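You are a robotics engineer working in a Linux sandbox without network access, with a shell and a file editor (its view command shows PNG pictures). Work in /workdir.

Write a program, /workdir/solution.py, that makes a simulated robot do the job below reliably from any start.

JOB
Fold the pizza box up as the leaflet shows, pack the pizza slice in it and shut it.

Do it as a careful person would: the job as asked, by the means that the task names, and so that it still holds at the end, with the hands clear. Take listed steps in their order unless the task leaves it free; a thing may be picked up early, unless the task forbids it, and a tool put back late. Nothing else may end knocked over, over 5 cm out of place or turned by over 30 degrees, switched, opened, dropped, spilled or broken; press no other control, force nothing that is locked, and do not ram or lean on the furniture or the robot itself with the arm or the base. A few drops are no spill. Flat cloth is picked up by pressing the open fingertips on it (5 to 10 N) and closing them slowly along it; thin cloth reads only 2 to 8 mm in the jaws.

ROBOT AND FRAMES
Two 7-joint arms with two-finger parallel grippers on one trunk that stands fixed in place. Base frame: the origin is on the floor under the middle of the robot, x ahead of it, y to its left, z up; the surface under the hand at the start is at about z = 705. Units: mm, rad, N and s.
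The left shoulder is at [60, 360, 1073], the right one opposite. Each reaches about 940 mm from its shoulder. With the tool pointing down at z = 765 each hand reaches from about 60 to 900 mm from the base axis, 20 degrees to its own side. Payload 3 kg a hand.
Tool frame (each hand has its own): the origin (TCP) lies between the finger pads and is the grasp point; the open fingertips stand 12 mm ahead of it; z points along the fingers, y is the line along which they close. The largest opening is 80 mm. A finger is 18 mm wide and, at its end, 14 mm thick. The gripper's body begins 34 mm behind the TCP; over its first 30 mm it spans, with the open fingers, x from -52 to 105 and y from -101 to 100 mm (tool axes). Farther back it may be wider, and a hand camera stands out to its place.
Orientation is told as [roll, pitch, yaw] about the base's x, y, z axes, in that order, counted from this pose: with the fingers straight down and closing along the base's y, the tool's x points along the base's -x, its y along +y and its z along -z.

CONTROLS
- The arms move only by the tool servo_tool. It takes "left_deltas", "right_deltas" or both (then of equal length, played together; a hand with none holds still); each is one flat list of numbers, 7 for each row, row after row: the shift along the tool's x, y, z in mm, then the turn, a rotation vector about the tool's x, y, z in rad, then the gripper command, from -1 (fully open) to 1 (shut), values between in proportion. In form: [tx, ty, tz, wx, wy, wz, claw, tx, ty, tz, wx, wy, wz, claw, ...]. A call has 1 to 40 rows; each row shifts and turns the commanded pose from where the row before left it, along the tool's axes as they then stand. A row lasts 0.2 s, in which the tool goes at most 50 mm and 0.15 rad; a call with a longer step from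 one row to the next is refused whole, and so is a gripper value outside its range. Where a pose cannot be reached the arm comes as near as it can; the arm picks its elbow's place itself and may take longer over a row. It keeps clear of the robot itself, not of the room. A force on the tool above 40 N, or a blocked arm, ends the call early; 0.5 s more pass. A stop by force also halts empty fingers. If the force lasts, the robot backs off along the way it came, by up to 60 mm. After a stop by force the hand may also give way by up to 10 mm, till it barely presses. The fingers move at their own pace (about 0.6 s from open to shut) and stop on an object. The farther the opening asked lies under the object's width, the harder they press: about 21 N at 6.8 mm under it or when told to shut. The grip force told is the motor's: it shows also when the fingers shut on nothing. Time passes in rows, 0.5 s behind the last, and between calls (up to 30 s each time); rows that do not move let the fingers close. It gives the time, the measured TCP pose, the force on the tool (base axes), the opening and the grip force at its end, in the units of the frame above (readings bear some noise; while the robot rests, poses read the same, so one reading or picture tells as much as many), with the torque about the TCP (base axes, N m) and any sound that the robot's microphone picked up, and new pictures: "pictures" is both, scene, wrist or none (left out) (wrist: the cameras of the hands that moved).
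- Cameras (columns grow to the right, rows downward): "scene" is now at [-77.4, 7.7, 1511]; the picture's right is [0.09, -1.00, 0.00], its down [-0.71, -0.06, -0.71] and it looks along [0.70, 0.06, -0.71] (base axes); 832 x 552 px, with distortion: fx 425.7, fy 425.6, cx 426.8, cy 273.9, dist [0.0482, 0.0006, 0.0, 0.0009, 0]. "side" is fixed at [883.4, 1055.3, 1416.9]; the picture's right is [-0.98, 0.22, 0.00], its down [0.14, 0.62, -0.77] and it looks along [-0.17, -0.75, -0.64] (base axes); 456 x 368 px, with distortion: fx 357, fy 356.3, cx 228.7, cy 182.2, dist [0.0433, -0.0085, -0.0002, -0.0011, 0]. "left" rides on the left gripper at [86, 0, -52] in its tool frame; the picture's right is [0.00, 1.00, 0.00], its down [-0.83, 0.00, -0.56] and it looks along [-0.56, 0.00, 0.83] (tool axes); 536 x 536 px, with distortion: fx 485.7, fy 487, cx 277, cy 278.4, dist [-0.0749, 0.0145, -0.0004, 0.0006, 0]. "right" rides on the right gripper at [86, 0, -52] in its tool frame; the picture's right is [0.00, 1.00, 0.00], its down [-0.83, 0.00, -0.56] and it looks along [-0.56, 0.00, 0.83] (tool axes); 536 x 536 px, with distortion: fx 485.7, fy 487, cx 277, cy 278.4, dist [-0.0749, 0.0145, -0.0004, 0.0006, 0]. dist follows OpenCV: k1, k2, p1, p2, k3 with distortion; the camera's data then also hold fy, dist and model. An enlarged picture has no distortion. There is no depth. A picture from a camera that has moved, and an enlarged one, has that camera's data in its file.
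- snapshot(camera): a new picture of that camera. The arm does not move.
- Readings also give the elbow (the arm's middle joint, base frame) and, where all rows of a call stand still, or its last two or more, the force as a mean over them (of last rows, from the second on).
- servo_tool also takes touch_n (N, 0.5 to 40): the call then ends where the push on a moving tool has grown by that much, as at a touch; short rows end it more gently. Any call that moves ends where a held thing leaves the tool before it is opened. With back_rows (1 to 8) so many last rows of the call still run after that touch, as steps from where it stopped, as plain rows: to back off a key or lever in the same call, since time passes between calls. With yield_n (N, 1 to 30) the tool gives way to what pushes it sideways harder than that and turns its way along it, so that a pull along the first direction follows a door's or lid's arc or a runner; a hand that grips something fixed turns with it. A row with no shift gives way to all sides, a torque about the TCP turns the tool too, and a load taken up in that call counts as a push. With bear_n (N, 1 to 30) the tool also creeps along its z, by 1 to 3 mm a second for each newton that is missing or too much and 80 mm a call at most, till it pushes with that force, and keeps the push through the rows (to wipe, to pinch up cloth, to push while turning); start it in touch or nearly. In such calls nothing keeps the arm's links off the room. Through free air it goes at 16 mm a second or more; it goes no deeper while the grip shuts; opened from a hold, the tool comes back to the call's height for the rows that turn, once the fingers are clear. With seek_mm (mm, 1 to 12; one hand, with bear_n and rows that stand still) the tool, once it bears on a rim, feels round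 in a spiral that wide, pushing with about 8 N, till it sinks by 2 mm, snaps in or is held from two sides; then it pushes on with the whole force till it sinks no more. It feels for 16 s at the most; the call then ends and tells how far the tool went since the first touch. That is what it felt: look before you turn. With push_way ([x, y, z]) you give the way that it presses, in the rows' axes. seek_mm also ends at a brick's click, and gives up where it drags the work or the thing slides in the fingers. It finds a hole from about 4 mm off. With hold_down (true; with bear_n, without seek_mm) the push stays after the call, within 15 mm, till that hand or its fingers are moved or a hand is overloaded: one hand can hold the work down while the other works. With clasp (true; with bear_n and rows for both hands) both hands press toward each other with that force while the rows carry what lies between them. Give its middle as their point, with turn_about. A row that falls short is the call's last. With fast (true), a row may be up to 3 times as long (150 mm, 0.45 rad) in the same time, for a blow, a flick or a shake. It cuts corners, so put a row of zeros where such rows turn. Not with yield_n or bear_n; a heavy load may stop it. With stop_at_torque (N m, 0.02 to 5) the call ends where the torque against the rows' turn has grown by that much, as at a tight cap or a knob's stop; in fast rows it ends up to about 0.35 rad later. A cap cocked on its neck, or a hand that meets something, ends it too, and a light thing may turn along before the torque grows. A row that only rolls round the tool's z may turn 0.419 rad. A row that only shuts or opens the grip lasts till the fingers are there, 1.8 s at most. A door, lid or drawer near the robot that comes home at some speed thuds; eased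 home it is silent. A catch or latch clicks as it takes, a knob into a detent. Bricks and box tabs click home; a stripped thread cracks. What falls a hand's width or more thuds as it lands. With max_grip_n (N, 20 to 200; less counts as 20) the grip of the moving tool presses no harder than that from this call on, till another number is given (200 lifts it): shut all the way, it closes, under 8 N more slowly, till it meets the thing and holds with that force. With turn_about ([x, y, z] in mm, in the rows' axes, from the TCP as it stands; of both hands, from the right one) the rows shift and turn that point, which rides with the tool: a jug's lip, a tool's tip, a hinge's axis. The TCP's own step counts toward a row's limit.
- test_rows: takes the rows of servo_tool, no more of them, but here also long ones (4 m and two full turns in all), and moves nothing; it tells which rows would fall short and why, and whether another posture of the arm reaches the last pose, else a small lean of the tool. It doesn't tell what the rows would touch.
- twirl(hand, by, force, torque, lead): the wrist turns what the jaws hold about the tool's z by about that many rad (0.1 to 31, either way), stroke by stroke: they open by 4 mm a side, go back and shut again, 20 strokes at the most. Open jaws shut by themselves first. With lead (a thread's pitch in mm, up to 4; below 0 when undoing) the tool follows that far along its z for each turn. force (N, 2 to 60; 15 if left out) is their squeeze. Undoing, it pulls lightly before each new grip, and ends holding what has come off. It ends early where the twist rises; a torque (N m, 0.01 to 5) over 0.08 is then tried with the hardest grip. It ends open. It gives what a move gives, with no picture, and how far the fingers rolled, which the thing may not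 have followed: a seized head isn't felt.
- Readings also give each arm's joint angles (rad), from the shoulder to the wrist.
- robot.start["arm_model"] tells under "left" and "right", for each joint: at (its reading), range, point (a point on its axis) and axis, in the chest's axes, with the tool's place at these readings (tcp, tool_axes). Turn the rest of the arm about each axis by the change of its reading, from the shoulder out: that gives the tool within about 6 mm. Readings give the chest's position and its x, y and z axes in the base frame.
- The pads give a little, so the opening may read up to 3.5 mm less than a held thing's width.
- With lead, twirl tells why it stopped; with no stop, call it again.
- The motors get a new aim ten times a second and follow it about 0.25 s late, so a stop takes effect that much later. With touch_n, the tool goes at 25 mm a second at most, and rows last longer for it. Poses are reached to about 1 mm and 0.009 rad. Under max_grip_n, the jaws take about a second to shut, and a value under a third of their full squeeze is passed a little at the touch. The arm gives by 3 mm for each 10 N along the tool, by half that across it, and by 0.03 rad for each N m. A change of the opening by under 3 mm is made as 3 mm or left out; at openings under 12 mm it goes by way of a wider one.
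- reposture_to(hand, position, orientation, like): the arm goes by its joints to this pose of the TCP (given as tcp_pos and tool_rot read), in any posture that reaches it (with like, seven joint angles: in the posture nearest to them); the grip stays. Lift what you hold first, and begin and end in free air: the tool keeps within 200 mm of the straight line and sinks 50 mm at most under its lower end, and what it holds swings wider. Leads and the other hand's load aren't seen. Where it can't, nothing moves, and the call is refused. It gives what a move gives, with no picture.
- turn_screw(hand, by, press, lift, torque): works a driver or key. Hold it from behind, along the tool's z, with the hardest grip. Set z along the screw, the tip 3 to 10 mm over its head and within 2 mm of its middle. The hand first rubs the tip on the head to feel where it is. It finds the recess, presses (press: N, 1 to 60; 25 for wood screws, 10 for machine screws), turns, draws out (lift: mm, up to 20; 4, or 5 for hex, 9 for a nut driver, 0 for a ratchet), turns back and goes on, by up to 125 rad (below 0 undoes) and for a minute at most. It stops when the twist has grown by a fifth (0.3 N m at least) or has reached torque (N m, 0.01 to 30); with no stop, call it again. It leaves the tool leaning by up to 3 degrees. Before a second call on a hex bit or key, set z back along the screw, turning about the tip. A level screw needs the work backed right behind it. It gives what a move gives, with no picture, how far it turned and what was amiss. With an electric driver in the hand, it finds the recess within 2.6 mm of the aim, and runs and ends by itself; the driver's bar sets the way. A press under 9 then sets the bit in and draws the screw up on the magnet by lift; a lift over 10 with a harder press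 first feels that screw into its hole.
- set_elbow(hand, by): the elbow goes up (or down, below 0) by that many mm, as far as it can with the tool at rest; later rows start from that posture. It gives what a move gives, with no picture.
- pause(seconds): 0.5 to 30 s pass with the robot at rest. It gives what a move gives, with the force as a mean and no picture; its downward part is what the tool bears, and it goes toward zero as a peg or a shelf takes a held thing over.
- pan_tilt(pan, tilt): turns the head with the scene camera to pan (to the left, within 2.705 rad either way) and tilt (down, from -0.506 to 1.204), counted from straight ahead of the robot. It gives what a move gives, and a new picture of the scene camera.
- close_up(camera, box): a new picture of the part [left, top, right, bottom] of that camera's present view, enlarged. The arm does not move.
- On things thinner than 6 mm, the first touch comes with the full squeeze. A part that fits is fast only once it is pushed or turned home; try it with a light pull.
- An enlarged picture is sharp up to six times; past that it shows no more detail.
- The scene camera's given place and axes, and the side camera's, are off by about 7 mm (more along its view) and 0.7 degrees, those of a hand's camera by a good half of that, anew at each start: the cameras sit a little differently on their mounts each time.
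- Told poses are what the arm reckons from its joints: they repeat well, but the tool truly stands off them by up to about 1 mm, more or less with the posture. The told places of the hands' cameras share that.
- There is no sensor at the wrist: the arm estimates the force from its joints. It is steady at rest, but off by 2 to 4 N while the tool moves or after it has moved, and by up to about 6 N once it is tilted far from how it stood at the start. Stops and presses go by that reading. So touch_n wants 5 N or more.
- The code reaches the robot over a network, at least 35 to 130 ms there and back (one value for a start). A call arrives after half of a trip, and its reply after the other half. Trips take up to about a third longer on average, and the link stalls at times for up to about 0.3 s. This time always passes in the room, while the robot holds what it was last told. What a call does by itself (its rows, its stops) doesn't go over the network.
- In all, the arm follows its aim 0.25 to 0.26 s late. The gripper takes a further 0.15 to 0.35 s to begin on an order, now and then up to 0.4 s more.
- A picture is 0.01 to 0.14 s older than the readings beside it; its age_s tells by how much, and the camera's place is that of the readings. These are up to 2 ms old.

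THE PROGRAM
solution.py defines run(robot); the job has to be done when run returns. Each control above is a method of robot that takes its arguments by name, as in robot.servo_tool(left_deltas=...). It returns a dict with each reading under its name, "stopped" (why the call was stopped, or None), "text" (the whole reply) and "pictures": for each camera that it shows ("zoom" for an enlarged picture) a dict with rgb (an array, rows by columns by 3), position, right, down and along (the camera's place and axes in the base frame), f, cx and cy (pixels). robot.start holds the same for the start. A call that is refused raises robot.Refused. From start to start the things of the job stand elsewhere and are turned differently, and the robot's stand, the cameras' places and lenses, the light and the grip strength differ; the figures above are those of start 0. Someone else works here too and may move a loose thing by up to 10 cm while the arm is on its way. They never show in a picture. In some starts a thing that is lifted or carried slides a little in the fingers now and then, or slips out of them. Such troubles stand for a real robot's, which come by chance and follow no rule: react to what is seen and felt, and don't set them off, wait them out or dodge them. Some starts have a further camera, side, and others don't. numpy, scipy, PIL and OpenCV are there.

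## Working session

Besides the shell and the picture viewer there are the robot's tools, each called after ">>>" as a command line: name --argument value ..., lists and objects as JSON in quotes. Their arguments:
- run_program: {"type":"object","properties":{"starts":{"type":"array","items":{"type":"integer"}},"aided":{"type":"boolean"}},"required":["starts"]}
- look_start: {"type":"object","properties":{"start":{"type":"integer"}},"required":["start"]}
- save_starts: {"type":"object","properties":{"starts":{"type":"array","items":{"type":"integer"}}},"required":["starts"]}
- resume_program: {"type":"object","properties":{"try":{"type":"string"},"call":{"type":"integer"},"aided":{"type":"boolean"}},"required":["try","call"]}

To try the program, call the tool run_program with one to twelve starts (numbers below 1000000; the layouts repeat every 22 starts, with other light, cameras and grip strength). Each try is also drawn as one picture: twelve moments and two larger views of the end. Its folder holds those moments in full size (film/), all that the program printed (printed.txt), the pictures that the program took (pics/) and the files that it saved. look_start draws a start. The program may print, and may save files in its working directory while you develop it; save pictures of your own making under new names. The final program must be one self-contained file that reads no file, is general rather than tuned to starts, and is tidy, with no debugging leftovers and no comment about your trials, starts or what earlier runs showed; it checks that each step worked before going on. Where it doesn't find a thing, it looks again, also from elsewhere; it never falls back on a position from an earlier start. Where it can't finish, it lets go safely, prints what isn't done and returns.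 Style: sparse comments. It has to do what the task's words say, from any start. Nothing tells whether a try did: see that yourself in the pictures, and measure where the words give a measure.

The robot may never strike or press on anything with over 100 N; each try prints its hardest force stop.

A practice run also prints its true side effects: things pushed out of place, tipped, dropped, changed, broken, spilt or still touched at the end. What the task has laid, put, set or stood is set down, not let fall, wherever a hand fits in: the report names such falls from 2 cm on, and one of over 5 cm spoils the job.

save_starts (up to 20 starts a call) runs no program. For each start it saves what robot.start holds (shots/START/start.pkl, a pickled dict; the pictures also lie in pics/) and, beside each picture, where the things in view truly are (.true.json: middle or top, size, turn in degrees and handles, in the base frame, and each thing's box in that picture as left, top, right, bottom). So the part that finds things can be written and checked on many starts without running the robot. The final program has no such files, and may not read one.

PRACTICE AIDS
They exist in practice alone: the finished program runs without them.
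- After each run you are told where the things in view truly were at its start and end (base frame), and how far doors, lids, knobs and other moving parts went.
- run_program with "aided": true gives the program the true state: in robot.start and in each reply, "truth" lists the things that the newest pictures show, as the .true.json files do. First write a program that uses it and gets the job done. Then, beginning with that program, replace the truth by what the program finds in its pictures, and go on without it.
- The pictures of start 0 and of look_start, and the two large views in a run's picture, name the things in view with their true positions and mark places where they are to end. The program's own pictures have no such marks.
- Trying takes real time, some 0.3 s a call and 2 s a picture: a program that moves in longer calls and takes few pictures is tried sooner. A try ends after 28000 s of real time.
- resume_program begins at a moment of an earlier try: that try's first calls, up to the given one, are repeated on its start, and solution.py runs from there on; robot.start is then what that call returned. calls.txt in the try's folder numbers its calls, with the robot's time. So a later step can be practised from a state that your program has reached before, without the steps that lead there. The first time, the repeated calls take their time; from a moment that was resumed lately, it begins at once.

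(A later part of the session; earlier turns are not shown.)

```bash
cd /workdir; ls; cat src/mk; grep -n "def pry" -A75 src/d_job.py
```

```text
__pycache__
dev
pics
runs
shots
solution.py
solution_070.py
solution_076.py
solution_083.py
src
src_049
src_050
src_053
src_061
src_063
src_065
src_066
src_069
src_076
src_083
start0
#!/bin/bash
cd /workdir/src; cat a_model.py b_vision.py c_rig.py d_job.py $(for x in "$@"; do echo $x.py; done) > ../solution.py; python3 -m py_compile ../solution.py
250:    def pry(self, hand, name, to=75):
251-        """Raise a flat panel by the friction of the shut fingers on its edge."""
252-        crease, way, length, R, _ = EDGES[name]
253-        face = vec(0, -14 * np.sign(R[:, 1] @ way), 12)
254-
255-        def at(r, z, step=40):
256-            return self.at(crease + r * way + z * Z, R, face, gap=0, step=step)
257-
258-        skim = -30 < at(length, 0).place[0] - self.edge < 12  # lower down, the table's edge would be in the way
259-        floor = -3
260-        if skim:
261-            self.press(hand, crease + 30 * way + 3 * Z, R, 10, gap=0, stay=False)
262-            floor = self.tip(hand, face)[2] - 1.4
263-        self.swing(hand, at(length + 10, 80), 100)
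264-        self.move(hand, at(length + 7, 10, 25))
265-        self.sync(hand)
266-        self.move(hand, at(length + 6, floor, 2))
267-        r, floor = length + 3, floor if skim else self.tip(hand, face)[2]
268-        for _ in range(7):
269-            z = floor
270-            self.move(hand, at(r + 3, z, 1.5), at(r, z, 1.5))
271-            idle = self.force(hand) @ way
272-            while (push := self.force(hand) @ way - idle) < 9 and r > length - 19:
273-                r -= 1.5
274-                rise = self.tip(hand, face)[2] - floor + (1 if skim and push > 2.5 else 0)  # at the card, go lower
275-                z -= rise - np.clip(rise, -0.3, 0.3)
276-                self.move(hand, at(r, z, 1.5))
277-            reached = (self.tip(hand, face) - crease) @ way
278-            if reached < length + 1.5:
279-                break
280-            r, floor = reached + 1, max(floor, -0.7) + 0.4  # caught on the edge of the table
281-        else:
282-            raise Trouble('the fingers do not get to the edge of the card')
283-        arm = length - 3
284-        self.move(hand, *[at(r - arm * (1 - cos(t)), z + arm * sin(t), 1.5 if t <= 10 else 2.5)
285-                          for t in range(5, to + 1, 5)])
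286-        self.move(hand, *[at((length + 4) * cos(t), (length + 4) * sin(t), 10)
287-                          for t in np.linspace(to - 10, 30, 4)], at(length + 15, 32))
288-        self.folds[name] = 0.45 * to
289-
290-    def push(self, hand, name, to, seconds, force=0):
291-        """Bend a raised panel well past upright and keep it there; card springs back by two fifths."""
292-        crease, way, length, _, R = EDGES[name]
293-        start = min(self.folds[name], 34)
294-        depth = min(length / 4, length * sin(start) - 8)
295-        side = -np.round(R.T @ way)
296-
297-        def at(r, t, out=0, step=40):
298-            touch = side * (14 + depth / 3 if side[1] else 9.5) + TIP - depth * Z
299-            if t > 108:
300-                touch, r = side * (14 if side[1] else 6) + TIP, r - 0.9 * depth
301-            radial, normal = way * cos(t) + Z * sin(t), Z * cos(t) - way * sin(t)
302-            return self.at(crease + r * radial + 1.5 * (Z - normal) + out * way, R, touch, gap=0, step=step)
303-
304-        self.swing(hand, at(length, start + 15, 30), 90)
305-        self.sync(hand)
306-        self.move(hand, at(length, start + 15, 30, 15), at(length, start, 12, 10))
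307-        self.move(hand, *[at(length - 1, t, step=5) for t in np.linspace(start, to, 16)])
308-        if force:
309-            self.bear(hand, force, 15)
310-            if not 13 < self.tip(hand)[2] < 34:
311-                self.folds[name] = 60
312-                raise Trouble('the fingers did not bear on the panel')
313-        self.pause(seconds)
314-        self.folds[name] = rest = 0.6 * (to + 0.4 * force)
315-        self.move(hand, *[at(length, t, step=8) for t in np.linspace(to, rest - 15, 7)],
316-                  at(length, rest - 15, 20))
317-
318-    def stand_up(self, name, lookout, *pushing):
319-        """Pry a panel off the table if it still lies there, then push it over."""
320-        if self.folds[name] < 16:
321-            self.pry(lookout[0], name)
322-            self.expect(name, lookout, 16)
323-        self.push(lookout[0], name, *pushing)
324-
325-    def expect(self, name, lookout, least):
```

```bash
cd /workdir; sed -i 's/floor = self.tip(hand, face)\[2\] - 1.4/floor = self.tip(hand, face)[2] - 1.7/' src/d_job.py; src/mk; cp -r src src_089; cp solution.py solution_089.py; diff solution.py solution_083.py; wc -l solution.py; awk 'length>120' solution.py | wc -l
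```

```text
799,803d798
<         skim = -30 < at(length, 0).place[0] - self.edge < 12  # lower down, the table's edge would be in the way
<         floor = -3
<         if skim:
<             self.press(hand, crease + 30 * way + 3 * Z, R, 10, gap=0, stay=False)
<             floor = self.tip(hand, face)[2] - 1.7
805,810c800,803
<         self.move(hand, at(length + 7, 10, 25))
<         self.sync(hand)
<         self.move(hand, at(length + 6, floor, 2))
<         r, floor = length + 3, floor if skim else self.tip(hand, face)[2]
<         for _ in range(7):
<             z = floor
---
>         self.move(hand, at(length + 7, 10, 25), at(length + 6, -3, 2))
>         z = floor = self.tip(hand, face)[2]
>         r = length + 3
>         for _ in range(5):
813c806
<             while (push := self.force(hand) @ way - idle) < 9 and r > length - 19:
---
>             while self.force(hand) @ way - idle < 9 and r > length - 19:
815,816c808
<                 rise = self.tip(hand, face)[2] - floor + (1 if skim and push > 2.5 else 0)  # at the card, go lower
<                 z -= rise - np.clip(rise, -0.3, 0.3)
---
>                 z -= max(0, self.tip(hand, face)[2] - floor - 0.3)
818,819c810,813
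<             reached = (self.tip(hand, face) - crease) @ way
<             if reached < length + 1.5:
---
>             here = self.tip(hand, face)
>             reached = (here - crease) @ way
>             hangs_at_edge = here[2] < -0.5 and abs(at(length, 0).place[0] - self.edge) < 28
>             if reached < length + 1.5 and not hangs_at_edge:
821c815,816
<             r, floor = reached + 1, max(floor, -0.7) + 0.4  # caught on the edge of the table
---
>             floor, r = max(here[2] + 0.9, 1.2), reached + 1  # caught on the edge of the table
>             z += floor - here[2]
1239 solution.py
0
```

>>> run_program --starts '[256,257,258,259,260,261,262,263,264,265,266,267]'

```text
start 256: the program ran to its end; ended at 875 s after 376 calls; force stops 0; side effects: none; picture: runs/089_start256/film.png
truly, at the start (base frame, mm): pizza box middle [577.0, 104.0, 706.0], turned 28.0 degrees; pizza slice middle [599.0, -220.0, 726.0], turned -93.0 degrees; pizza box inside top [577.0, 105.0, 708.0], turned 28.0 degrees; pizza plate middle [604.0, -220.0, 714.0], turned -93.0 degrees; pizza box back wall middle [529.0, 196.0, 706.0], turned to -0.0 degrees (shut 90.0, open 0.0); pizza box right back ear middle [625.0, 242.0, 706.0], turned to 0.0 degrees (shut 90.0, open 0.0); pizza box right side middle [672.0, 153.0, 706.0], turned to -0.0 degrees (shut 90.0, open 0.0); pizza box left back ear middle [437.0, 143.0, 706.0], turned to 0.0 degrees (shut 90.0, open 0.0); pizza box lid middle [484.0, 283.0, 706.0], turned to 0.0 degrees (shut 90.0, open 0.0); pizza box left side middle [483.0, 55.0, 706.0], turned to -0.0 degrees (shut 90.0, open 0.0); pizza box right lid wing middle [565.0, 330.0, 706.0], turned to 0.0 degrees (shut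 90.0, open 0.0); coffee mill middle [740.0, -520.0, 788.0], turned -90.0 degrees; coffee mill drawer middle [718.0, -520.0, 737.0], slid to 0.0 (shut 0.0, open 75.0); pizza box left lid wing middle [399.0, 242.0, 706.0], turned to 0.0 degrees (shut 90.0, open 0.0); pizza box front wall middle [626.0, 12.0, 706.0], turned to -0.0 degrees (shut 90.0, open 0.0); pizza box inner wall middle [656.0, -46.0, 706.0], turned to -0.0 degrees (shut 90.0, open 0.0)
truly, at the end (base frame, mm): pizza box middle [565.0, 74.0, 706.0], turned 5.0 degrees; pizza slice middle [565.0, 74.0, 724.0], turned -85.0 degrees; pizza box inside top [565.0, 75.0, 708.0], turned 5.0 degrees; pizza box wall top middle [572.0, 3.0, 766.0], turned to 85.2 degrees (shut 90.0, open 0.0); pizza box front wall middle [572.0, 0.0, 736.0], turned to 89.5 degrees (shut 90.0, open 0.0); pizza box inner wall middle [571.0, 7.0, 737.0], turned to 94.0 degrees (shut 90.0, open 0.0); pizza box lid flap middle [571.0, 11.0, 738.0], turned to 86.6 degrees (shut 90.0, open 0.0); pizza box left front ear middle [525.0, -2.0, 736.0], turned to 89.6 degrees (shut 90.0, open 0.0); pizza box right front ear middle [619.0, 7.0, 736.0], turned to 89.6 degrees (shut 90.0, open 0.0); pizza box back wall middle [558.0, 148.0, 736.0], turned to 87.9 degrees (shut 90.0, open 0.0); pizza plate middle [604.0, -220.0, 714.0], turned -93.0 degrees; pizza box lid middle [564.0, 81.0, 764.0], turned to 93.3 degrees (shut 90.0, open 0.0); pizza box right back ear middle [605.0, 149.0, 736.0], turned to 89.5 degrees (shut 90.0, open 0.0); pizza box left back ear middle [511.0, 140.0, 736.0], turned to 89.5 degrees (shut 90.0, open 0.0); pizza box left lid wing middle [494.0, 71.0, 742.0], turned to 92.6 degrees (shut 90.0, open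 0.0); pizza box right lid wing middle [635.0, 84.0, 742.0], turned to 94.4 degrees (shut 90.0, open 0.0)
truly, parts that move: pizza box back wall turns from 90 (shut) to 0 (open) degrees: -0 at the start, -2.4 to 90.4 on the way, 87.9 at the end; pizza box right back ear turns from 90 (shut) to 0 (open) degrees: 0 at the start, -27.8 to 147.2 on the way, 89.5 at the end; pizza box right side turns from 90 (shut) to 0 (open) degrees: -0 at the start, -0 to 148.4 on the way, 89.5 at the end; pizza box left back ear turns from 90 (shut) to 0 (open) degrees: 0 at the start, -24.3 to 147.9 on the way, 89.5 at the end; pizza box lid turns from 90 (shut) to 0 (open) degrees: 0 at the start, -2.2 to 93.3 on the way, 93.3 at the end; pizza box left side turns from 90 (shut) to 0 (open) degrees: -0 at the start, -0 to 146.8 on the way, 89.5 at the end; pizza box right lid wing turns from 90 (shut) to 0 (open) degrees: 0 at the start, 0 to 159.2 on the way, 94.4 at the end; coffee mill drawer slides from 0 (shut) to 75 (open) mm: 0 at the start, 0 to 0 on the way, 0 at the end
The box is folded, packed and shut.

start 257: the program ran to its end; ended at 904 s after 410 calls; force stops 0; side effects: none; picture: runs/089_start257/film.png
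truly, at the start (base frame, mm): pizza box middle [619.0, 116.0, 706.0], turned -6.0 degrees; pizza slice middle [610.0, -229.0, 726.0], turned -107.0 degrees; pizza box inside top [619.0, 118.0, 708.0], turned -6.0 degrees; pizza plate middle [614.0, -231.0, 714.0], turned -107.0 degrees; pizza box lid middle [640.0, 317.0, 706.0], turned to 0.0 degrees (shut 90.0, open 0.0); pizza box left lid wing middle [547.0, 331.0, 706.0], turned to 0.0 degrees (shut 90.0, open 0.0); pizza box back wall middle [630.0, 219.0, 706.0], turned to -0.0 degrees (shut 90.0, open 0.0); pizza box left back ear middle [524.0, 227.0, 706.0], turned to 0.0 degrees (shut 90.0, open 0.0); pizza box lid flap middle [651.0, 410.0, 706.0], turned to 0.0 degrees (shut 90.0, open 0.0); pizza box right lid wing middle [734.0, 310.0, 706.0], turned to 0.0 degrees (shut 90.0, open 0.0); pizza box right back ear middle [735.0, 204.0, 706.0], turned to 0.0 degrees (shut 90.0, open 0.0); pizza box inner wall middle [600.0, -52.0, 706.0], turned to -0.0 degrees (shut 90.0, open 0.0); pizza box left side middle [513.0, 128.0, 706.0], turned to -0.0 degrees (shut 90.0, open 0.0); coffee mill crank middle [740.0, -587.0, 903.0], turned to 0.0 degrees (shut 0.0, open 360.0); pizza box wall top middle [604.0, -20.0, 706.0], turned to -0.0 degrees (shut 90.0, open 0.0); pizza box right side middle [724.0, 105.0, 706.0], turned to -0.0 degrees (shut 90.0, open 0.0)
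truly, at the end (base frame, mm): pizza box middle [563.0, 73.0, 706.0], turned 6.0 degrees; pizza box inside top [563.0, 75.0, 708.0], turned 6.0 degrees; pizza box wall top middle [570.0, 2.0, 766.0], turned to 86.2 degrees (shut 90.0, open 0.0); pizza box front wall middle [570.0, -1.0, 736.0], turned to 89.5 degrees (shut 90.0, open 0.0); pizza box inner wall middle [569.0, 6.0, 737.0], turned to 93.1 degrees (shut 90.0, open 0.0); pizza box lid flap middle [569.0, 11.0, 737.0], turned to 86.3 degrees (shut 90.0, open 0.0); pizza box back wall middle [555.0, 148.0, 736.0], turned to 87.9 degrees (shut 90.0, open 0.0); pizza plate middle [614.0, -231.0, 714.0], turned -107.0 degrees; pizza box lid middle [562.0, 80.0, 764.0], turned to 93.5 degrees (shut 90.0, open 0.0); pizza box right lid wing middle [632.0, 84.0, 741.0], turned to 94.7 degrees (shut 90.0, open 0.0); pizza box left lid wing middle [491.0, 70.0, 741.0], turned to 92.1 degrees (shut 90.0, open 0.0); pizza box right side middle [639.0, 81.0, 736.0], turned to 89.6 degrees (shut 90.0, open 0.0); pizza box left side middle [486.0, 65.0, 736.0], turned to 89.6 degrees (shut 90.0, open 0.0); pizza box leaflet middle [934.0, 415.0, 838.0], turned -82.0 degrees
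truly, parts that move: pizza box lid turns from 90 (shut) to 0 (open) degrees: 0 at the start, -0.4 to 93.5 on the way, 93.5 at the end; pizza box left lid wing turns from 90 (shut) to 0 (open) degrees: 0 at the start, 0 to 158.3 on the way, 92.1 at the end; pizza box back wall turns from 90 (shut) to 0 (open) degrees: -0 at the start, -1.6 to 90.4 on the way, 87.9 at the end; pizza box left back ear turns from 90 (shut) to 0 (open) degrees: 0 at the start, -26.3 to 148.4 on the way, 89.5 at the end; pizza box lid flap turns from 90 (shut) to 0 (open) degrees: 0 at the start, 0 to 120.7 on the way, 86.3 at the end; pizza box right lid wing turns from 90 (shut) to 0 (open) degrees: 0 at the start, 0 to 160.1 on the way, 94.7 at the end; pizza box right back ear turns from 90 (shut) to 0 (open) degrees: 0 at the start, -24.6 to 147.3 on the way, 89.5 at the end; pizza box inner wall turns from 90 (shut) to 0 (open) degrees: -0 at the start, -0 to 128.6 on the way, 93.1 at the end
The box is folded, packed and shut.

start 258: the program ran to its end; ended at 847 s after 367 calls; force stops 0; side effects: none; picture: runs/089_start258/film.png
truly, at the start (base frame, mm): pizza box middle [679.0, 191.0, 706.0], turned -6.0 degrees; pizza slice middle [651.0, -137.0, 726.0], turned -85.0 degrees; pizza box inside top [679.0, 193.0, 708.0], turned -6.0 degrees; pizza box left back ear middle [584.0, 302.0, 706.0], turned to 0.0 degrees (shut 90.0, open 0.0); pizza box left lid wing middle [607.0, 406.0, 706.0], turned to 0.0 degrees (shut 90.0, open 0.0); pizza box left side middle [573.0, 202.0, 706.0], turned to -0.0 degrees (shut 90.0, open 0.0); pizza box back wall middle [690.0, 294.0, 706.0], turned to -0.0 degrees (shut 90.0, open 0.0); pizza box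 lid middle [701.0, 392.0, 706.0], turned to 0.0 degrees (shut 90.0, open 0.0); pizza box left front ear middle [563.0, 103.0, 706.0], turned to -0.0 degrees (shut 90.0, open 0.0); pizza box lid flap middle [711.0, 485.0, 706.0], turned to 0.0 degrees (shut 90.0, open 0.0); coffee mill crank middle [790.0, -487.0, 903.0], turned to 0.0 degrees (shut 0.0, open 360.0); mug middle [744.0, -581.0, 751.0], turned 150.0 degrees; pizza box right lid wing middle [795.0, 385.0, 706.0], turned to 0.0 degrees (shut 90.0, open 0.0); pizza box right back ear middle [795.0, 279.0, 706.0], turned to 0.0 degrees (shut 90.0, open 0.0); pizza box front wall middle [667.0, 88.0, 706.0], turned to -0.0 degrees (shut 90.0, open 0.0); pizza box right side middle [784.0, 179.0, 706.0], turned to -0.0 degrees (shut 90.0, open 0.0)
truly, at the end (base frame, mm): pizza box middle [583.0, 86.0, 706.0], turned 5.0 degrees; pizza box inside top [583.0, 88.0, 708.0], turned 5.0 degrees; pizza box wall top middle [589.0, 15.0, 765.0], turned to 90.6 degrees (shut 90.0, open 0.0); pizza box front wall middle [590.0, 12.0, 736.0], turned to 89.5 degrees (shut 90.0, open 0.0); pizza box lid flap middle [589.0, 23.0, 739.0], turned to 87.0 degrees (shut 90.0, open 0.0); pizza box inner wall middle [589.0, 19.0, 736.0], turned to 88.7 degrees (shut 90.0, open 0.0); pizza plate middle [656.0, -136.0, 714.0], turned -85.0 degrees; pizza box back wall middle [576.0, 161.0, 736.0], turned to 87.9 degrees (shut 90.0, open 0.0); pizza box lid middle [582.0, 93.0, 765.0], turned to 92.8 degrees (shut 90.0, open 0.0); pizza box right lid wing middle [653.0, 96.0, 742.0], turned to 94.3 degrees (shut 90.0, open 0.0); pizza box left lid wing middle [512.0, 84.0, 742.0], turned to 92.5 degrees (shut 90.0, open 0.0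); pizza box right side middle [659.0, 93.0, 736.0], turned to 89.7 degrees (shut 90.0, open 0.0); pizza box left side middle [507.0, 79.0, 736.0], turned to 89.7 degrees (shut 90.0, open 0.0); coffee mill middle [790.0, -420.0, 788.0], turned -90.0 degrees; coffee mill crank middle [790.0, -487.0, 903.0], turned to 0.0 degrees (shut 0.0, open 360.0); coffee mill drawer middle [768.0, -420.0, 737.0], slid to 0.0 (shut 0.0, open 75.0)
truly, parts that move: pizza box left back ear turns from 90 (shut) to 0 (open) degrees: 0 at the start, -30.3 to 147.8 on the way, 89.5 at the end; pizza box left lid wing turns from 90 (shut) to 0 (open) degrees: 0 at the start, 0 to 158.5 on the way, 92.5 at the end; pizza box left side turns from 90 (shut) to 0 (open) degrees: -0 at the start, -0.3 to 149.1 on the way, 89.7 at the end; pizza box back wall turns from 90 (shut) to 0 (open) degrees: -0 at the start, -2.4 to 90.4 on the way, 87.9 at the end; pizza box lid turns from 90 (shut) to 0 (open) degrees: 0 at the start, -2.3 to 92.8 on the way, 92.8 at the end; pizza box left front ear turns from 90 (shut) to 0 (open) degrees: -0 at the start, -29.9 to 145.1 on the way, 89.6 at the end; pizza box lid flap turns from 90 (shut) to 0 (open) degrees: 0 at the start, 0 to 117 on the way, 87 at the end; coffee mill crank turns from 0 (shut) to 360 (open) degrees: 0 at the start, 0 to 0 on the way, 0 at the end
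The box is folded, packed and shut.

start 259: the program ran to its end; ended at 843 s after 364 calls; force stops 0; side effects: none; picture: runs/089_start259/film.png
truly, at the start (base frame, mm): pizza box middle [729.0, 169.0, 706.0], turned -17.0 degrees; pizza slice middle [769.0, -116.0, 726.0], turned -97.0 degrees; pizza box inside top [730.0, 171.0, 708.0], turned -17.0 degrees; pizza plate middle [774.0, -117.0, 714.0], turned -97.0 degrees; pizza box inner wall middle [678.0, 8.0, 706.0], turned to -0.0 degrees (shut 90.0, open 0.0); pizza box left back ear middle [658.0, 297.0, 706.0], turned to 0.0 degrees (shut 90.0, open 0.0); pizza box left side middle [628.0, 201.0, 706.0], turned to -0.0 degrees (shut 90.0, open 0.0); pizza box wall top middle [688.0, 39.0, 706.0], turned to -0.0 degrees (shut 90.0, open 0.0); pizza box front wall middle [698.0, 70.0, 706.0], turned to -0.0 degrees (shut 90.0, open 0.0); pizza box left lid wing middle [701.0, 394.0, 706.0], turned to 0.0 degrees (shut 90.0, open 0.0); pizza box right front ear middle [800.0, 42.0, 706.0], turned to -0.0 degrees (shut 90.0, open 0.0); pizza box left front ear middle [598.0, 106.0, 706.0], turned to -0.0 degrees (shut 90.0, open 0.0); pizza box back wall middle [760.0, 268.0, 706.0], turned to -0.0 degrees (shut 90.0, open 0.0); pizza box lid middle [790.0, 362.0, 706.0], turned to 0.0 degrees (shut 90.0, open 0.0); pizza box right side middle [830.0, 137.0, 706.0], turned to -0.0 degrees (shut 90.0, open 0.0)
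truly, at the end (base frame, mm): pizza box middle [640.0, 75.0, 706.0], turned 5.0 degrees; pizza box inside top [640.0, 76.0, 708.0], turned 5.0 degrees; pizza box wall top middle [646.0, 4.0, 765.0], turned to 91.2 degrees (shut 90.0, open 0.0); pizza box front wall middle [647.0, 1.0, 736.0], turned to 89.5 degrees (shut 90.0, open 0.0); pizza box lid flap middle [645.0, 12.0, 739.0], turned to 87.0 degrees (shut 90.0, open 0.0); pizza box inner wall middle [646.0, 8.0, 736.0], turned to 88.1 degrees (shut 90.0, open 0.0); pizza box left front ear middle [599.0, 0.0, 736.0], turned to 89.6 degrees (shut 90.0, open 0.0); pizza box right front ear middle [693.0, 8.0, 736.0], turned to 89.6 degrees (shut 90.0, open 0.0); pizza box back wall middle [633.0, 150.0, 736.0], turned to 87.9 degrees (shut 90.0, open 0.0); pizza plate middle [774.0, -117.0, 714.0], turned -97.0 degrees; pizza box lid middle [639.0, 82.0, 765.0], turned to 92.9 degrees (shut 90.0, open 0.0); pizza box left back ear middle [587.0, 141.0, 736.0], turned to 89.5 degrees (shut 90.0, open 0.0); pizza box right back ear middle [681.0, 150.0, 736.0], turned to 89.5 degrees (shut 90.0, open 0.0); pizza box left lid wing middle [569.0, 73.0, 742.0], turned to 92.9 degrees (shut 90.0, open 0.0); pizza box right lid wing middle [709.0, 85.0, 742.0], turned to 96.4 degrees (shut 90.0, open 0.0); pizza box left side middle [564.0, 68.0, 736.0], turned to 90.0 degrees (shut 90.0, open 0.0)
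truly, parts that move: pizza box inner wall turns from 90 (shut) to 0 (open) degrees: -0 at the start, -1.5 to 108.5 on the way, 88.1 at the end; pizza box left back ear turns from 90 (shut) to 0 (open) degrees: 0 at the start, -33.8 to 148 on the way, 89.5 at the end; pizza box left side turns from 90 (shut) to 0 (open) degrees: -0 at the start, -0.5 to 149.9 on the way, 90 at the end; pizza box wall top turns from 90 (shut) to 0 (open) degrees: -0 at the start, -0.2 to 121 on the way, 91.2 at the end; pizza box front wall turns from 90 (shut) to 0 (open) degrees: -0 at the start, -2.2 to 90.5 on the way, 89.5 at the end; pizza box left lid wing turns from 90 (shut) to 0 (open) degrees: 0 at the start, 0 to 161.3 on the way, 92.9 at the end; pizza box right front ear turns from 90 (shut) to 0 (open) degrees: -0 at the start, -28 to 144.4 on the way, 89.6 at the end; pizza box left front ear turns from 90 (shut) to 0 (open) degrees: -0 at the start, -33.4 to 144.9 on the way, 89.6 at the end
The box is folded, packed and shut.

start 260: the program ran to its end; ended at 858 s after 381 calls; force stops 0; side effects: none; picture: runs/089_start260/film.png
truly, at the start (base frame, mm): pizza box middle [705.0, 139.0, 706.0], turned 30.0 degrees; pizza slice middle [707.0, -225.0, 726.0], turned -79.0 degrees; pizza box inside top [704.0, 140.0, 708.0], turned 30.0 degrees; pizza plate middle [712.0, -224.0, 714.0], turned -79.0 degrees; pizza box left front ear middle [663.0, -1.0, 706.0], turned to -0.0 degrees (shut 90.0, open 0.0); pizza box left lid wing middle [521.0, 271.0, 706.0], turned to 0.0 degrees (shut 90.0, open 0.0); pizza box lid middle [605.0, 315.0, 706.0], turned to 0.0 degrees (shut 90.0, open 0.0); pizza box left back ear middle [564.0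, 173.0, 706.0], turned to 0.0 degrees (shut 90.0, open 0.0); pizza box back wall middle [654.0, 229.0, 706.0], turned to -0.0 degrees (shut 90.0, open 0.0); pizza box inner wall middle [789.0, -8.0, 706.0], turned to -0.0 degrees (shut 90.0, open 0.0); pizza box wall top middle [773.0, 20.0, 706.0], turned to -0.0 degrees (shut 90.0, open 0.0); pizza box lid flap middle [558.0, 396.0, 706.0], turned to 0.0 degrees (shut 90.0, open 0.0); pizza box left side middle [613.0, 86.0, 706.0], turned to -0.0 degrees (shut 90.0, open 0.0); pizza box front wall middle [757.0, 49.0, 706.0], turned to -0.0 degrees (shut 90.0, open 0.0); pizza box right lid wing middle [685.0, 364.0, 706.0], turned to 0.0 degrees (shut 90.0, open 0.0); pizza box right back ear middle [748.0, 279.0, 706.0], turned to 0.0 degrees (shut 90.0, open 0.0)
truly, at the end (base frame, mm): pizza box middle [614.0, 64.0, 706.0], turned 5.0 degrees; pizza slice middle [614.0, 65.0, 724.0], turned -85.0 degrees; pizza box inside top [614.0, 66.0, 708.0], turned 5.0 degrees; pizza box wall top middle [621.0, -6.0, 765.0], turned to 91.1 degrees (shut 90.0, open 0.0); pizza box front wall middle [621.0, -10.0, 736.0], turned to 89.5 degrees (shut 90.0, open 0.0); pizza box inner wall middle [621.0, -3.0, 736.0], turned to 88.2 degrees (shut 90.0, open 0.0); pizza box left front ear middle [574.0, -11.0, 736.0], turned to 89.6 degrees (shut 90.0, open 0.0); pizza box lid flap middle [620.0, 2.0, 736.0], turned to 85.9 degrees (shut 90.0, open 0.0); pizza box right front ear middle [668.0, -2.0, 736.0], turned to 89.6 degrees (shut 90.0, open 0.0); pizza box back wall middle [607.0, 139.0, 736.0], turned to 88.0 degrees (shut 90.0, open 0.0); pizza box left back ear middle [561.0, 130.0, 736.0], turned to 89.5 degrees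 (shut 90.0, open 0.0); pizza box right back ear middle [655.0, 139.0, 736.0], turned to 89.5 degrees (shut 90.0, open 0.0); pizza box lid middle [614.0, 71.0, 763.0], turned to 93.9 degrees (shut 90.0, open 0.0); pizza plate middle [712.0, -224.0, 714.0], turned -79.0 degrees; pizza box left lid wing middle [543.0, 62.0, 741.0], turned to 92.5 degrees (shut 90.0, open 0.0); pizza box right lid wing middle [684.0, 75.0, 741.0], turned to 93.3 degrees (shut 90.0, open 0.0)
truly, parts that move: pizza box left front ear turns from 90 (shut) to 0 (open) degrees: -0 at the start, -30.2 to 144.3 on the way, 89.6 at the end; pizza box left lid wing turns from 90 (shut) to 0 (open) degrees: 0 at the start, 0 to 158.7 on the way, 92.5 at the end; pizza box lid turns from 90 (shut) to 0 (open) degrees: 0 at the start, -0.8 to 93.9 on the way, 93.9 at the end; pizza box left back ear turns from 90 (shut) to 0 (open) degrees: 0 at the start, -30.6 to 148.3 on the way, 89.5 at the end; pizza box back wall turns from 90 (shut) to 0 (open) degrees: -0 at the start, -4.3 to 90.4 on the way, 88 at the end; pizza box inner wall turns from 90 (shut) to 0 (open) degrees: -0 at the start, -2.8 to 108.6 on the way, 88.2 at the end; pizza box wall top turns from 90 (shut) to 0 (open) degrees: -0 at the start, -0.2 to 122.1 on the way, 91.1 at the end; pizza box lid flap turns from 90 (shut) to 0 (open) degrees: 0 at the start, 0 to 115.7 on the way, 85.9 at the end
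The box is folded, packed and shut.

start 261: the program ran to its end; ended at 910 s after 414 calls; force stops 0; side effects: none; picture: runs/089_start261/film.png
truly, at the start (base frame, mm): pizza box middle [677.0, 107.0, 706.0], turned 20.0 degrees; pizza slice middle [624.0, -216.0, 726.0], turned -103.0 degrees; pizza box inside top [676.0, 109.0, 708.0], turned 20.0 degrees; pizza box back wall middle [641.0, 205.0, 706.0], turned to -0.0 degrees (shut 90.0, open 0.0); pizza box lid middle [607.0, 297.0, 706.0], turned to 0.0 degrees (shut 90.0, open 0.0); pizza box right back ear middle [742.0, 238.0, 706.0], turned to 0.0 degrees (shut 90.0, open 0.0); pizza box right lid wing middle [694.0, 333.0, 706.0], turned to 0.0 degrees (shut 90.0, open 0.0); pizza box left back ear middle [543.0, 165.0, 706.0], turned to 0.0 degrees (shut 90.0, open 0.0); pizza box left lid wing middle [517.0, 268.0, 706.0], turned to 0.0 degrees (shut 90.0, open 0.0); pizza box right side middle [776.0, 144.0, 706.0], turned to -0.0 degrees (shut 90.0, open 0.0); pizza box lid flap middle [575.0, 385.0, 706.0], turned to 0.0 degrees (shut 90.0, open 0.0); pizza box left side middle [577.0, 71.0, 706.0], turned to -0.0 degrees (shut 90.0, open 0.0); pizza plate middle [629.0, -217.0, 714.0], turned -103.0 degrees; pizza box front wall middle [712.0, 10.0, 706.0], turned to -0.0 degrees (shut 90.0, open 0.0); pizza box right front ear middle [811.0, 50.0, 706.0], turned to -0.0 degrees (shut 90.0, open 0.0); pizza box left front ear middle [612.0, -23.0, 706.0], turned to -0.0 degrees (shut 90.0, open 0.0)
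truly, at the end (base frame, mm): pizza box middle [583.0, 79.0, 706.0], turned 4.0 degrees; pizza slice middle [581.0, 80.0, 724.0], turned -86.0 degrees; pizza box inside top [583.0, 81.0, 708.0], turned 4.0 degrees; pizza box wall top middle [589.0, 9.0, 766.0], turned to 86.8 degrees (shut 90.0, open 0.0); pizza box front wall middle [589.0, 5.0, 736.0], turned to 89.5 degrees (shut 90.0, open 0.0); pizza box inner wall middle [589.0, 12.0, 737.0], turned to 92.5 degrees (shut 90.0, open 0.0); pizza box lid flap middle [588.0, 17.0, 737.0], turned to 86.1 degrees (shut 90.0, open 0.0); pizza box left front ear middle [542.0, 5.0, 736.0], turned to 89.6 degrees (shut 90.0, open 0.0); pizza box right front ear middle [636.0, 12.0, 736.0], turned to 89.6 degrees (shut 90.0, open 0.0); pizza box back wall middle [578.0, 154.0, 736.0], turned to 88.0 degrees (shut 90.0, open 0.0); pizza plate middle [629.0, -217.0, 714.0], turned -103.0 degrees; pizza box right back ear middle [625.0, 154.0, 736.0], turned to 89.5 degrees (shut 90.0, open 0.0); pizza box left back ear middle [531.0, 147.0, 736.0], turned to 89.5 degrees (shut 90.0, open 0.0); pizza box lid middle [583.0, 86.0, 763.0], turned to 93.7 degrees (shut 90.0, open 0.0); pizza box left lid wing middle [512.0, 78.0, 741.0], turned to 92.5 degrees (shut 90.0, open 0.0); pizza box right lid wing middle [653.0, 89.0, 741.0], turned to 94.7 degrees (shut 90.0, open 0.0)
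truly, parts that move: pizza box back wall turns from 90 (shut) to 0 (open) degrees: -0 at the start, -2.3 to 90.4 on the way, 88 at the end; pizza box lid turns from 90 (shut) to 0 (open) degrees: 0 at the start, -0.8 to 93.7 on the way, 93.7 at the end; pizza box right back ear turns from 90 (shut) to 0 (open) degrees: 0 at the start, -27.8 to 146.7 on the way, 89.5 at the end; pizza box right lid wing turns from 90 (shut) to 0 (open) degrees: 0 at the start, 0 to 159.8 on the way, 94.7 at the end; pizza box left back ear turns from 90 (shut) to 0 (open) degrees: 0 at the start, -27.8 to 147.9 on the way, 89.5 at the end; pizza box left lid wing turns from 90 (shut) to 0 (open) degrees: 0 at the start, 0 to 160.5 on the way, 92.5 at the end; pizza box right side turns from 90 (shut) to 0 (open) degrees: -0 at the start, -0 to 148.4 on the way, 89.7 at the end; pizza box lid flap turns from 90 (shut) to 0 (open) degrees: 0 at the start, 0 to 116.6 on the way, 86.1 at the end
The box is folded, packed and shut.

start 262: the program ran to its end; ended at 918 s after 395 calls; force stops 0; side effects: none; picture: runs/089_start262/film.png
truly, at the start (base frame, mm): pizza box middle [629.0, 32.0, 706.0], turned -13.0 degrees; pizza slice middle [638.0, -280.0, 726.0], turned -95.0 degrees; pizza box inside top [630.0, 33.0, 708.0], turned -13.0 degrees; pizza box left back ear middle [548.0, 153.0, 706.0], turned to 0.0 degrees (shut 90.0, open 0.0); pizza box left side middle [526.0, 55.0, 706.0], turned to -0.0 degrees (shut 90.0, open 0.0); pizza box back wall middle [652.0, 133.0, 706.0], turned to -0.0 degrees (shut 90.0, open 0.0); pizza box left lid wing middle [583.0, 253.0, 706.0], turned to 0.0 degrees (shut 90.0, open 0.0); pizza box lid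 middle [674.0, 229.0, 706.0], turned to 0.0 degrees (shut 90.0, open 0.0); pizza box left front ear middle [504.0, -43.0, 706.0], turned to -0.0 degrees (shut 90.0, open 0.0); pizza box right back ear middle [755.0, 106.0, 706.0], turned to 0.0 degrees (shut 90.0, open 0.0); pizza box front wall middle [606.0, -69.0, 706.0], turned to -0.0 degrees (shut 90.0, open 0.0); pizza box right side middle [733.0, 8.0, 706.0], turned to -0.0 degrees (shut 90.0, open 0.0); pizza box wall top middle [599.0, -102.0, 706.0], turned to -0.0 degrees (shut 90.0, open 0.0); pizza box right lid wing middle [767.0, 212.0, 706.0], turned to 0.0 degrees (shut 90.0, open 0.0); pizza plate middle [643.0, -280.0, 714.0], turned -95.0 degrees; pizza box lid flap middle [694.0, 320.0, 706.0], turned to 0.0 degrees (shut 90.0, open 0.0)
truly, at the end (base frame, mm): pizza box middle [588.0, 75.0, 706.0], turned 6.0 degrees; pizza slice middle [591.0, 77.0, 724.0], turned -84.0 degrees; pizza box inside top [588.0, 77.0, 708.0], turned 6.0 degrees; pizza box wall top middle [596.0, 4.0, 765.0], turned to 91.8 degrees (shut 90.0, open 0.0); pizza box front wall middle [596.0, 1.0, 736.0], turned to 89.5 degrees (shut 90.0, open 0.0); pizza box inner wall middle [595.0, 8.0, 736.0], turned to 87.5 degrees (shut 90.0, open 0.0); pizza box right front ear middle [643.0, 9.0, 736.0], turned to 89.6 degrees (shut 90.0, open 0.0); pizza box left front ear middle [549.0, -1.0, 736.0], turned to 89.6 degrees (shut 90.0, open 0.0); pizza box lid flap middle [595.0, 13.0, 735.0], turned to 85.6 degrees (shut 90.0, open 0.0); pizza box back wall middle [580.0, 150.0, 736.0], turned to 88.0 degrees (shut 90.0, open 0.0); pizza box right back ear middle [627.0, 151.0, 736.0], turned to 89.5 degrees (shut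 90.0, open 0.0); pizza box left back ear middle [534.0, 140.0, 736.0], turned to 89.5 degrees (shut 90.0, open 0.0); pizza box lid middle [587.0, 82.0, 763.0], turned to 94.2 degrees (shut 90.0, open 0.0); pizza plate middle [643.0, -280.0, 714.0], turned -95.0 degrees; pizza box right lid wing middle [657.0, 87.0, 740.0], turned to 94.9 degrees (shut 90.0, open 0.0); pizza box left lid wing middle [517.0, 72.0, 740.0], turned to 92.4 degrees (shut 90.0, open 0.0)
truly, parts that move: pizza box left back ear turns from 90 (shut) to 0 (open) degrees: 0 at the start, -28 to 147.9 on the way, 89.5 at the end; pizza box left side turns from 90 (shut) to 0 (open) degrees: -0 at the start, -0 to 148.5 on the way, 89.8 at the end; pizza box back wall turns from 90 (shut) to 0 (open) degrees: -0 at the start, -2.1 to 90.4 on the way, 88 at the end; pizza box left lid wing turns from 90 (shut) to 0 (open) degrees: 0 at the start, 0 to 159.7 on the way, 92.4 at the end; pizza box lid turns from 90 (shut) to 0 (open) degrees: 0 at the start, -0.8 to 94.3 on the way, 94.2 at the end; pizza box left front ear turns from 90 (shut) to 0 (open) degrees: -0 at the start, -27.8 to 145 on the way, 89.6 at the end; pizza box right back ear turns from 90 (shut) to 0 (open) degrees: 0 at the start, -27.8 to 147.4 on the way, 89.5 at the end; pizza box front wall turns from 90 (shut) to 0 (open) degrees: -0 at the start, -2.4 to 90.5 on the way, 89.5 at the end
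The box is folded, packed and shut.

start 263: the program ran to its end; ended at 850 s after 369 calls; force stops 0; side effects: none; picture: runs/089_start263/film.png
truly, at the start (base frame, mm): pizza box middle [705.0, 131.0, 706.0], turned 3.0 degrees; pizza slice middle [718.0, -177.0, 726.0], turned -95.0 degrees; pizza box inside top [705.0, 133.0, 708.0], turned 3.0 degrees; pizza plate middle [722.0, -178.0, 714.0], turned -95.0 degrees; pizza box left back ear middle [593.0, 226.0, 706.0], turned to 0.0 degrees (shut 90.0, open 0.0); pizza box left lid wing middle [599.0, 332.0, 706.0], turned to 0.0 degrees (shut 90.0, open 0.0); pizza box left side middle [599.0, 126.0, 706.0], turned to -0.0 degrees (shut 90.0, open 0.0); pizza box inner wall middle [714.0, -37.0, 706.0], turned to -0.0 degrees (shut 90.0, open 0.0); coffee mill crank middle [840.0, -537.0, 903.0], turned to 0.0 degrees (shut 0.0, open 360.0); pizza box back wall middle [699.0, 235.0, 706.0], turned to -0.0 degrees (shut 90.0, open 0.0); pizza box lid middle [694.0, 333.0, 706.0], turned to 0.0 degrees (shut 90.0, open 0.0); pizza box wall top middle [712.0, -5.0, 706.0], turned to -0.0 degrees (shut 90.0, open 0.0); pizza box left front ear middle [604.0, 26.0, 706.0], turned to -0.0 degrees (shut 90.0, open 0.0); pizza box front wall middle [711.0, 28.0, 706.0], turned to -0.0 degrees (shut 90.0, open 0.0); pizza box lid flap middle [688.0, 427.0, 706.0], turned to 0.0 degrees (shut 90.0, open 0.0); coffee mill middle [840.0, -470.0, 788.0], turned -90.0 degrees
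truly, at the end (base frame, mm): pizza box middle [613.0, 68.0, 706.0], turned 5.0 degrees; pizza slice middle [612.0, 71.0, 724.0], turned -84.0 degrees; pizza box inside top [613.0, 70.0, 708.0], turned 5.0 degrees; pizza box wall top middle [620.0, -3.0, 765.0], turned to 90.7 degrees (shut 90.0, open 0.0); pizza box front wall middle [621.0, -6.0, 736.0], turned to 89.5 degrees (shut 90.0, open 0.0); pizza box inner wall middle [620.0, 1.0, 736.0], turned to 88.6 degrees (shut 90.0, open 0.0); pizza box left front ear middle [573.0, -7.0, 736.0], turned to 89.6 degrees (shut 90.0, open 0.0); pizza box right front ear middle [667.0, 2.0, 736.0], turned to 89.6 degrees (shut 90.0, open 0.0); pizza box lid flap middle [619.0, 6.0, 735.0], turned to 85.7 degrees (shut 90.0, open 0.0); pizza box back wall middle [606.0, 143.0, 736.0], turned to 88.0 degrees (shut 90.0, open 0.0); pizza plate middle [722.0, -178.0, 714.0], turned -95.0 degrees; pizza box lid middle [613.0, 75.0, 763.0], turned to 94.2 degrees (shut 90.0, open 0.0); pizza box right back ear middle [654.0, 143.0, 736.0], turned to 89.5 degrees (shut 90.0, open 0.0); pizza box left back ear middle [560.0, 134.0, 736.0], turned to 89.5 degrees (shut 90.0, open 0.0); pizza box left lid wing middle [542.0, 66.0, 741.0], turned to 92.4 degrees (shut 90.0, open 0.0); pizza box right lid wing middle [683.0, 79.0, 741.0], turned to 94.2 degrees (shut 90.0, open 0.0)
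truly, parts that move: pizza box left back ear turns from 90 (shut) to 0 (open) degrees: 0 at the start, -27.9 to 147.6 on the way, 89.5 at the end; pizza box left lid wing turns from 90 (shut) to 0 (open) degrees: 0 at the start, 0 to 160 on the way, 92.4 at the end; pizza box left side turns from 90 (shut) to 0 (open) degrees: -0 at the start, -1.2 to 148.4 on the way, 89.7 at the end; pizza box inner wall turns from 90 (shut) to 0 (open) degrees: -0 at the start, -2.8 to 104.6 on the way, 88.6 at the end; coffee mill crank turns from 0 (shut) to 360 (open) degrees: 0 at the start, 0 to 0 on the way, 0 at the end; pizza box back wall turns from 90 (shut) to 0 (open) degrees: -0 at the start, -1.2 to 90.4 on the way, 88 at the end; pizza box lid turns from 90 (shut) to 0 (open) degrees: 0 at the start, -0.9 to 94.2 on the way, 94.2 at the end; pizza box wall top turns from 90 (shut) to 0 (open) degrees: -0 at the start, -0.2 to 125.8 on the way, 90.7 at the end
The box is folded, packed and shut.

start 264: the program ran to its end; ended at 872 s after 378 calls; force stops 0; side effects: none; picture: runs/089_start264/film.png
truly, at the start (base frame, mm): pizza box middle [685.0, 222.0, 706.0], turned 1.0 degrees; pizza slice middle [682.0, -125.0, 726.0], turned -88.0 degrees; pizza box inside top [685.0, 224.0, 708.0], turned 1.0 degrees; pizza box left lid wing middle [588.0, 426.0, 706.0], turned to 0.0 degrees (shut 90.0, open 0.0); pizza box left back ear middle [578.0, 321.0, 706.0], turned to 0.0 degrees (shut 90.0, open 0.0); pizza plate middle [687.0, -125.0, 714.0], turned -88.0 degrees; pizza box lid middle [682.0, 424.0, 706.0], turned to 0.0 degrees (shut 90.0, open 0.0); pizza box lid flap middle [681.0, 518.0, 706.0], turned to 0.0 degrees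 (shut 90.0, open 0.0); pizza box back wall middle [684.0, 326.0, 706.0], turned to -0.0 degrees (shut 90.0, open 0.0); pizza box left side middle [579.0, 221.0, 706.0], turned to -0.0 degrees (shut 90.0, open 0.0); pizza box inner wall middle [688.0, 53.0, 706.0], turned to -0.0 degrees (shut 90.0, open 0.0); pizza box right lid wing middle [776.0, 429.0, 706.0], turned to 0.0 degrees (shut 90.0, open 0.0); pizza box left front ear middle [581.0, 120.0, 706.0], turned to -0.0 degrees (shut 90.0, open 0.0); pizza box wall top middle [687.0, 85.0, 706.0], turned to -0.0 degrees (shut 90.0, open 0.0); pizza box right back ear middle [790.0, 324.0, 706.0], turned to 0.0 degrees (shut 90.0, open 0.0); pizza box front wall middle [687.0, 118.0, 706.0], turned to -0.0 degrees (shut 90.0, open 0.0)
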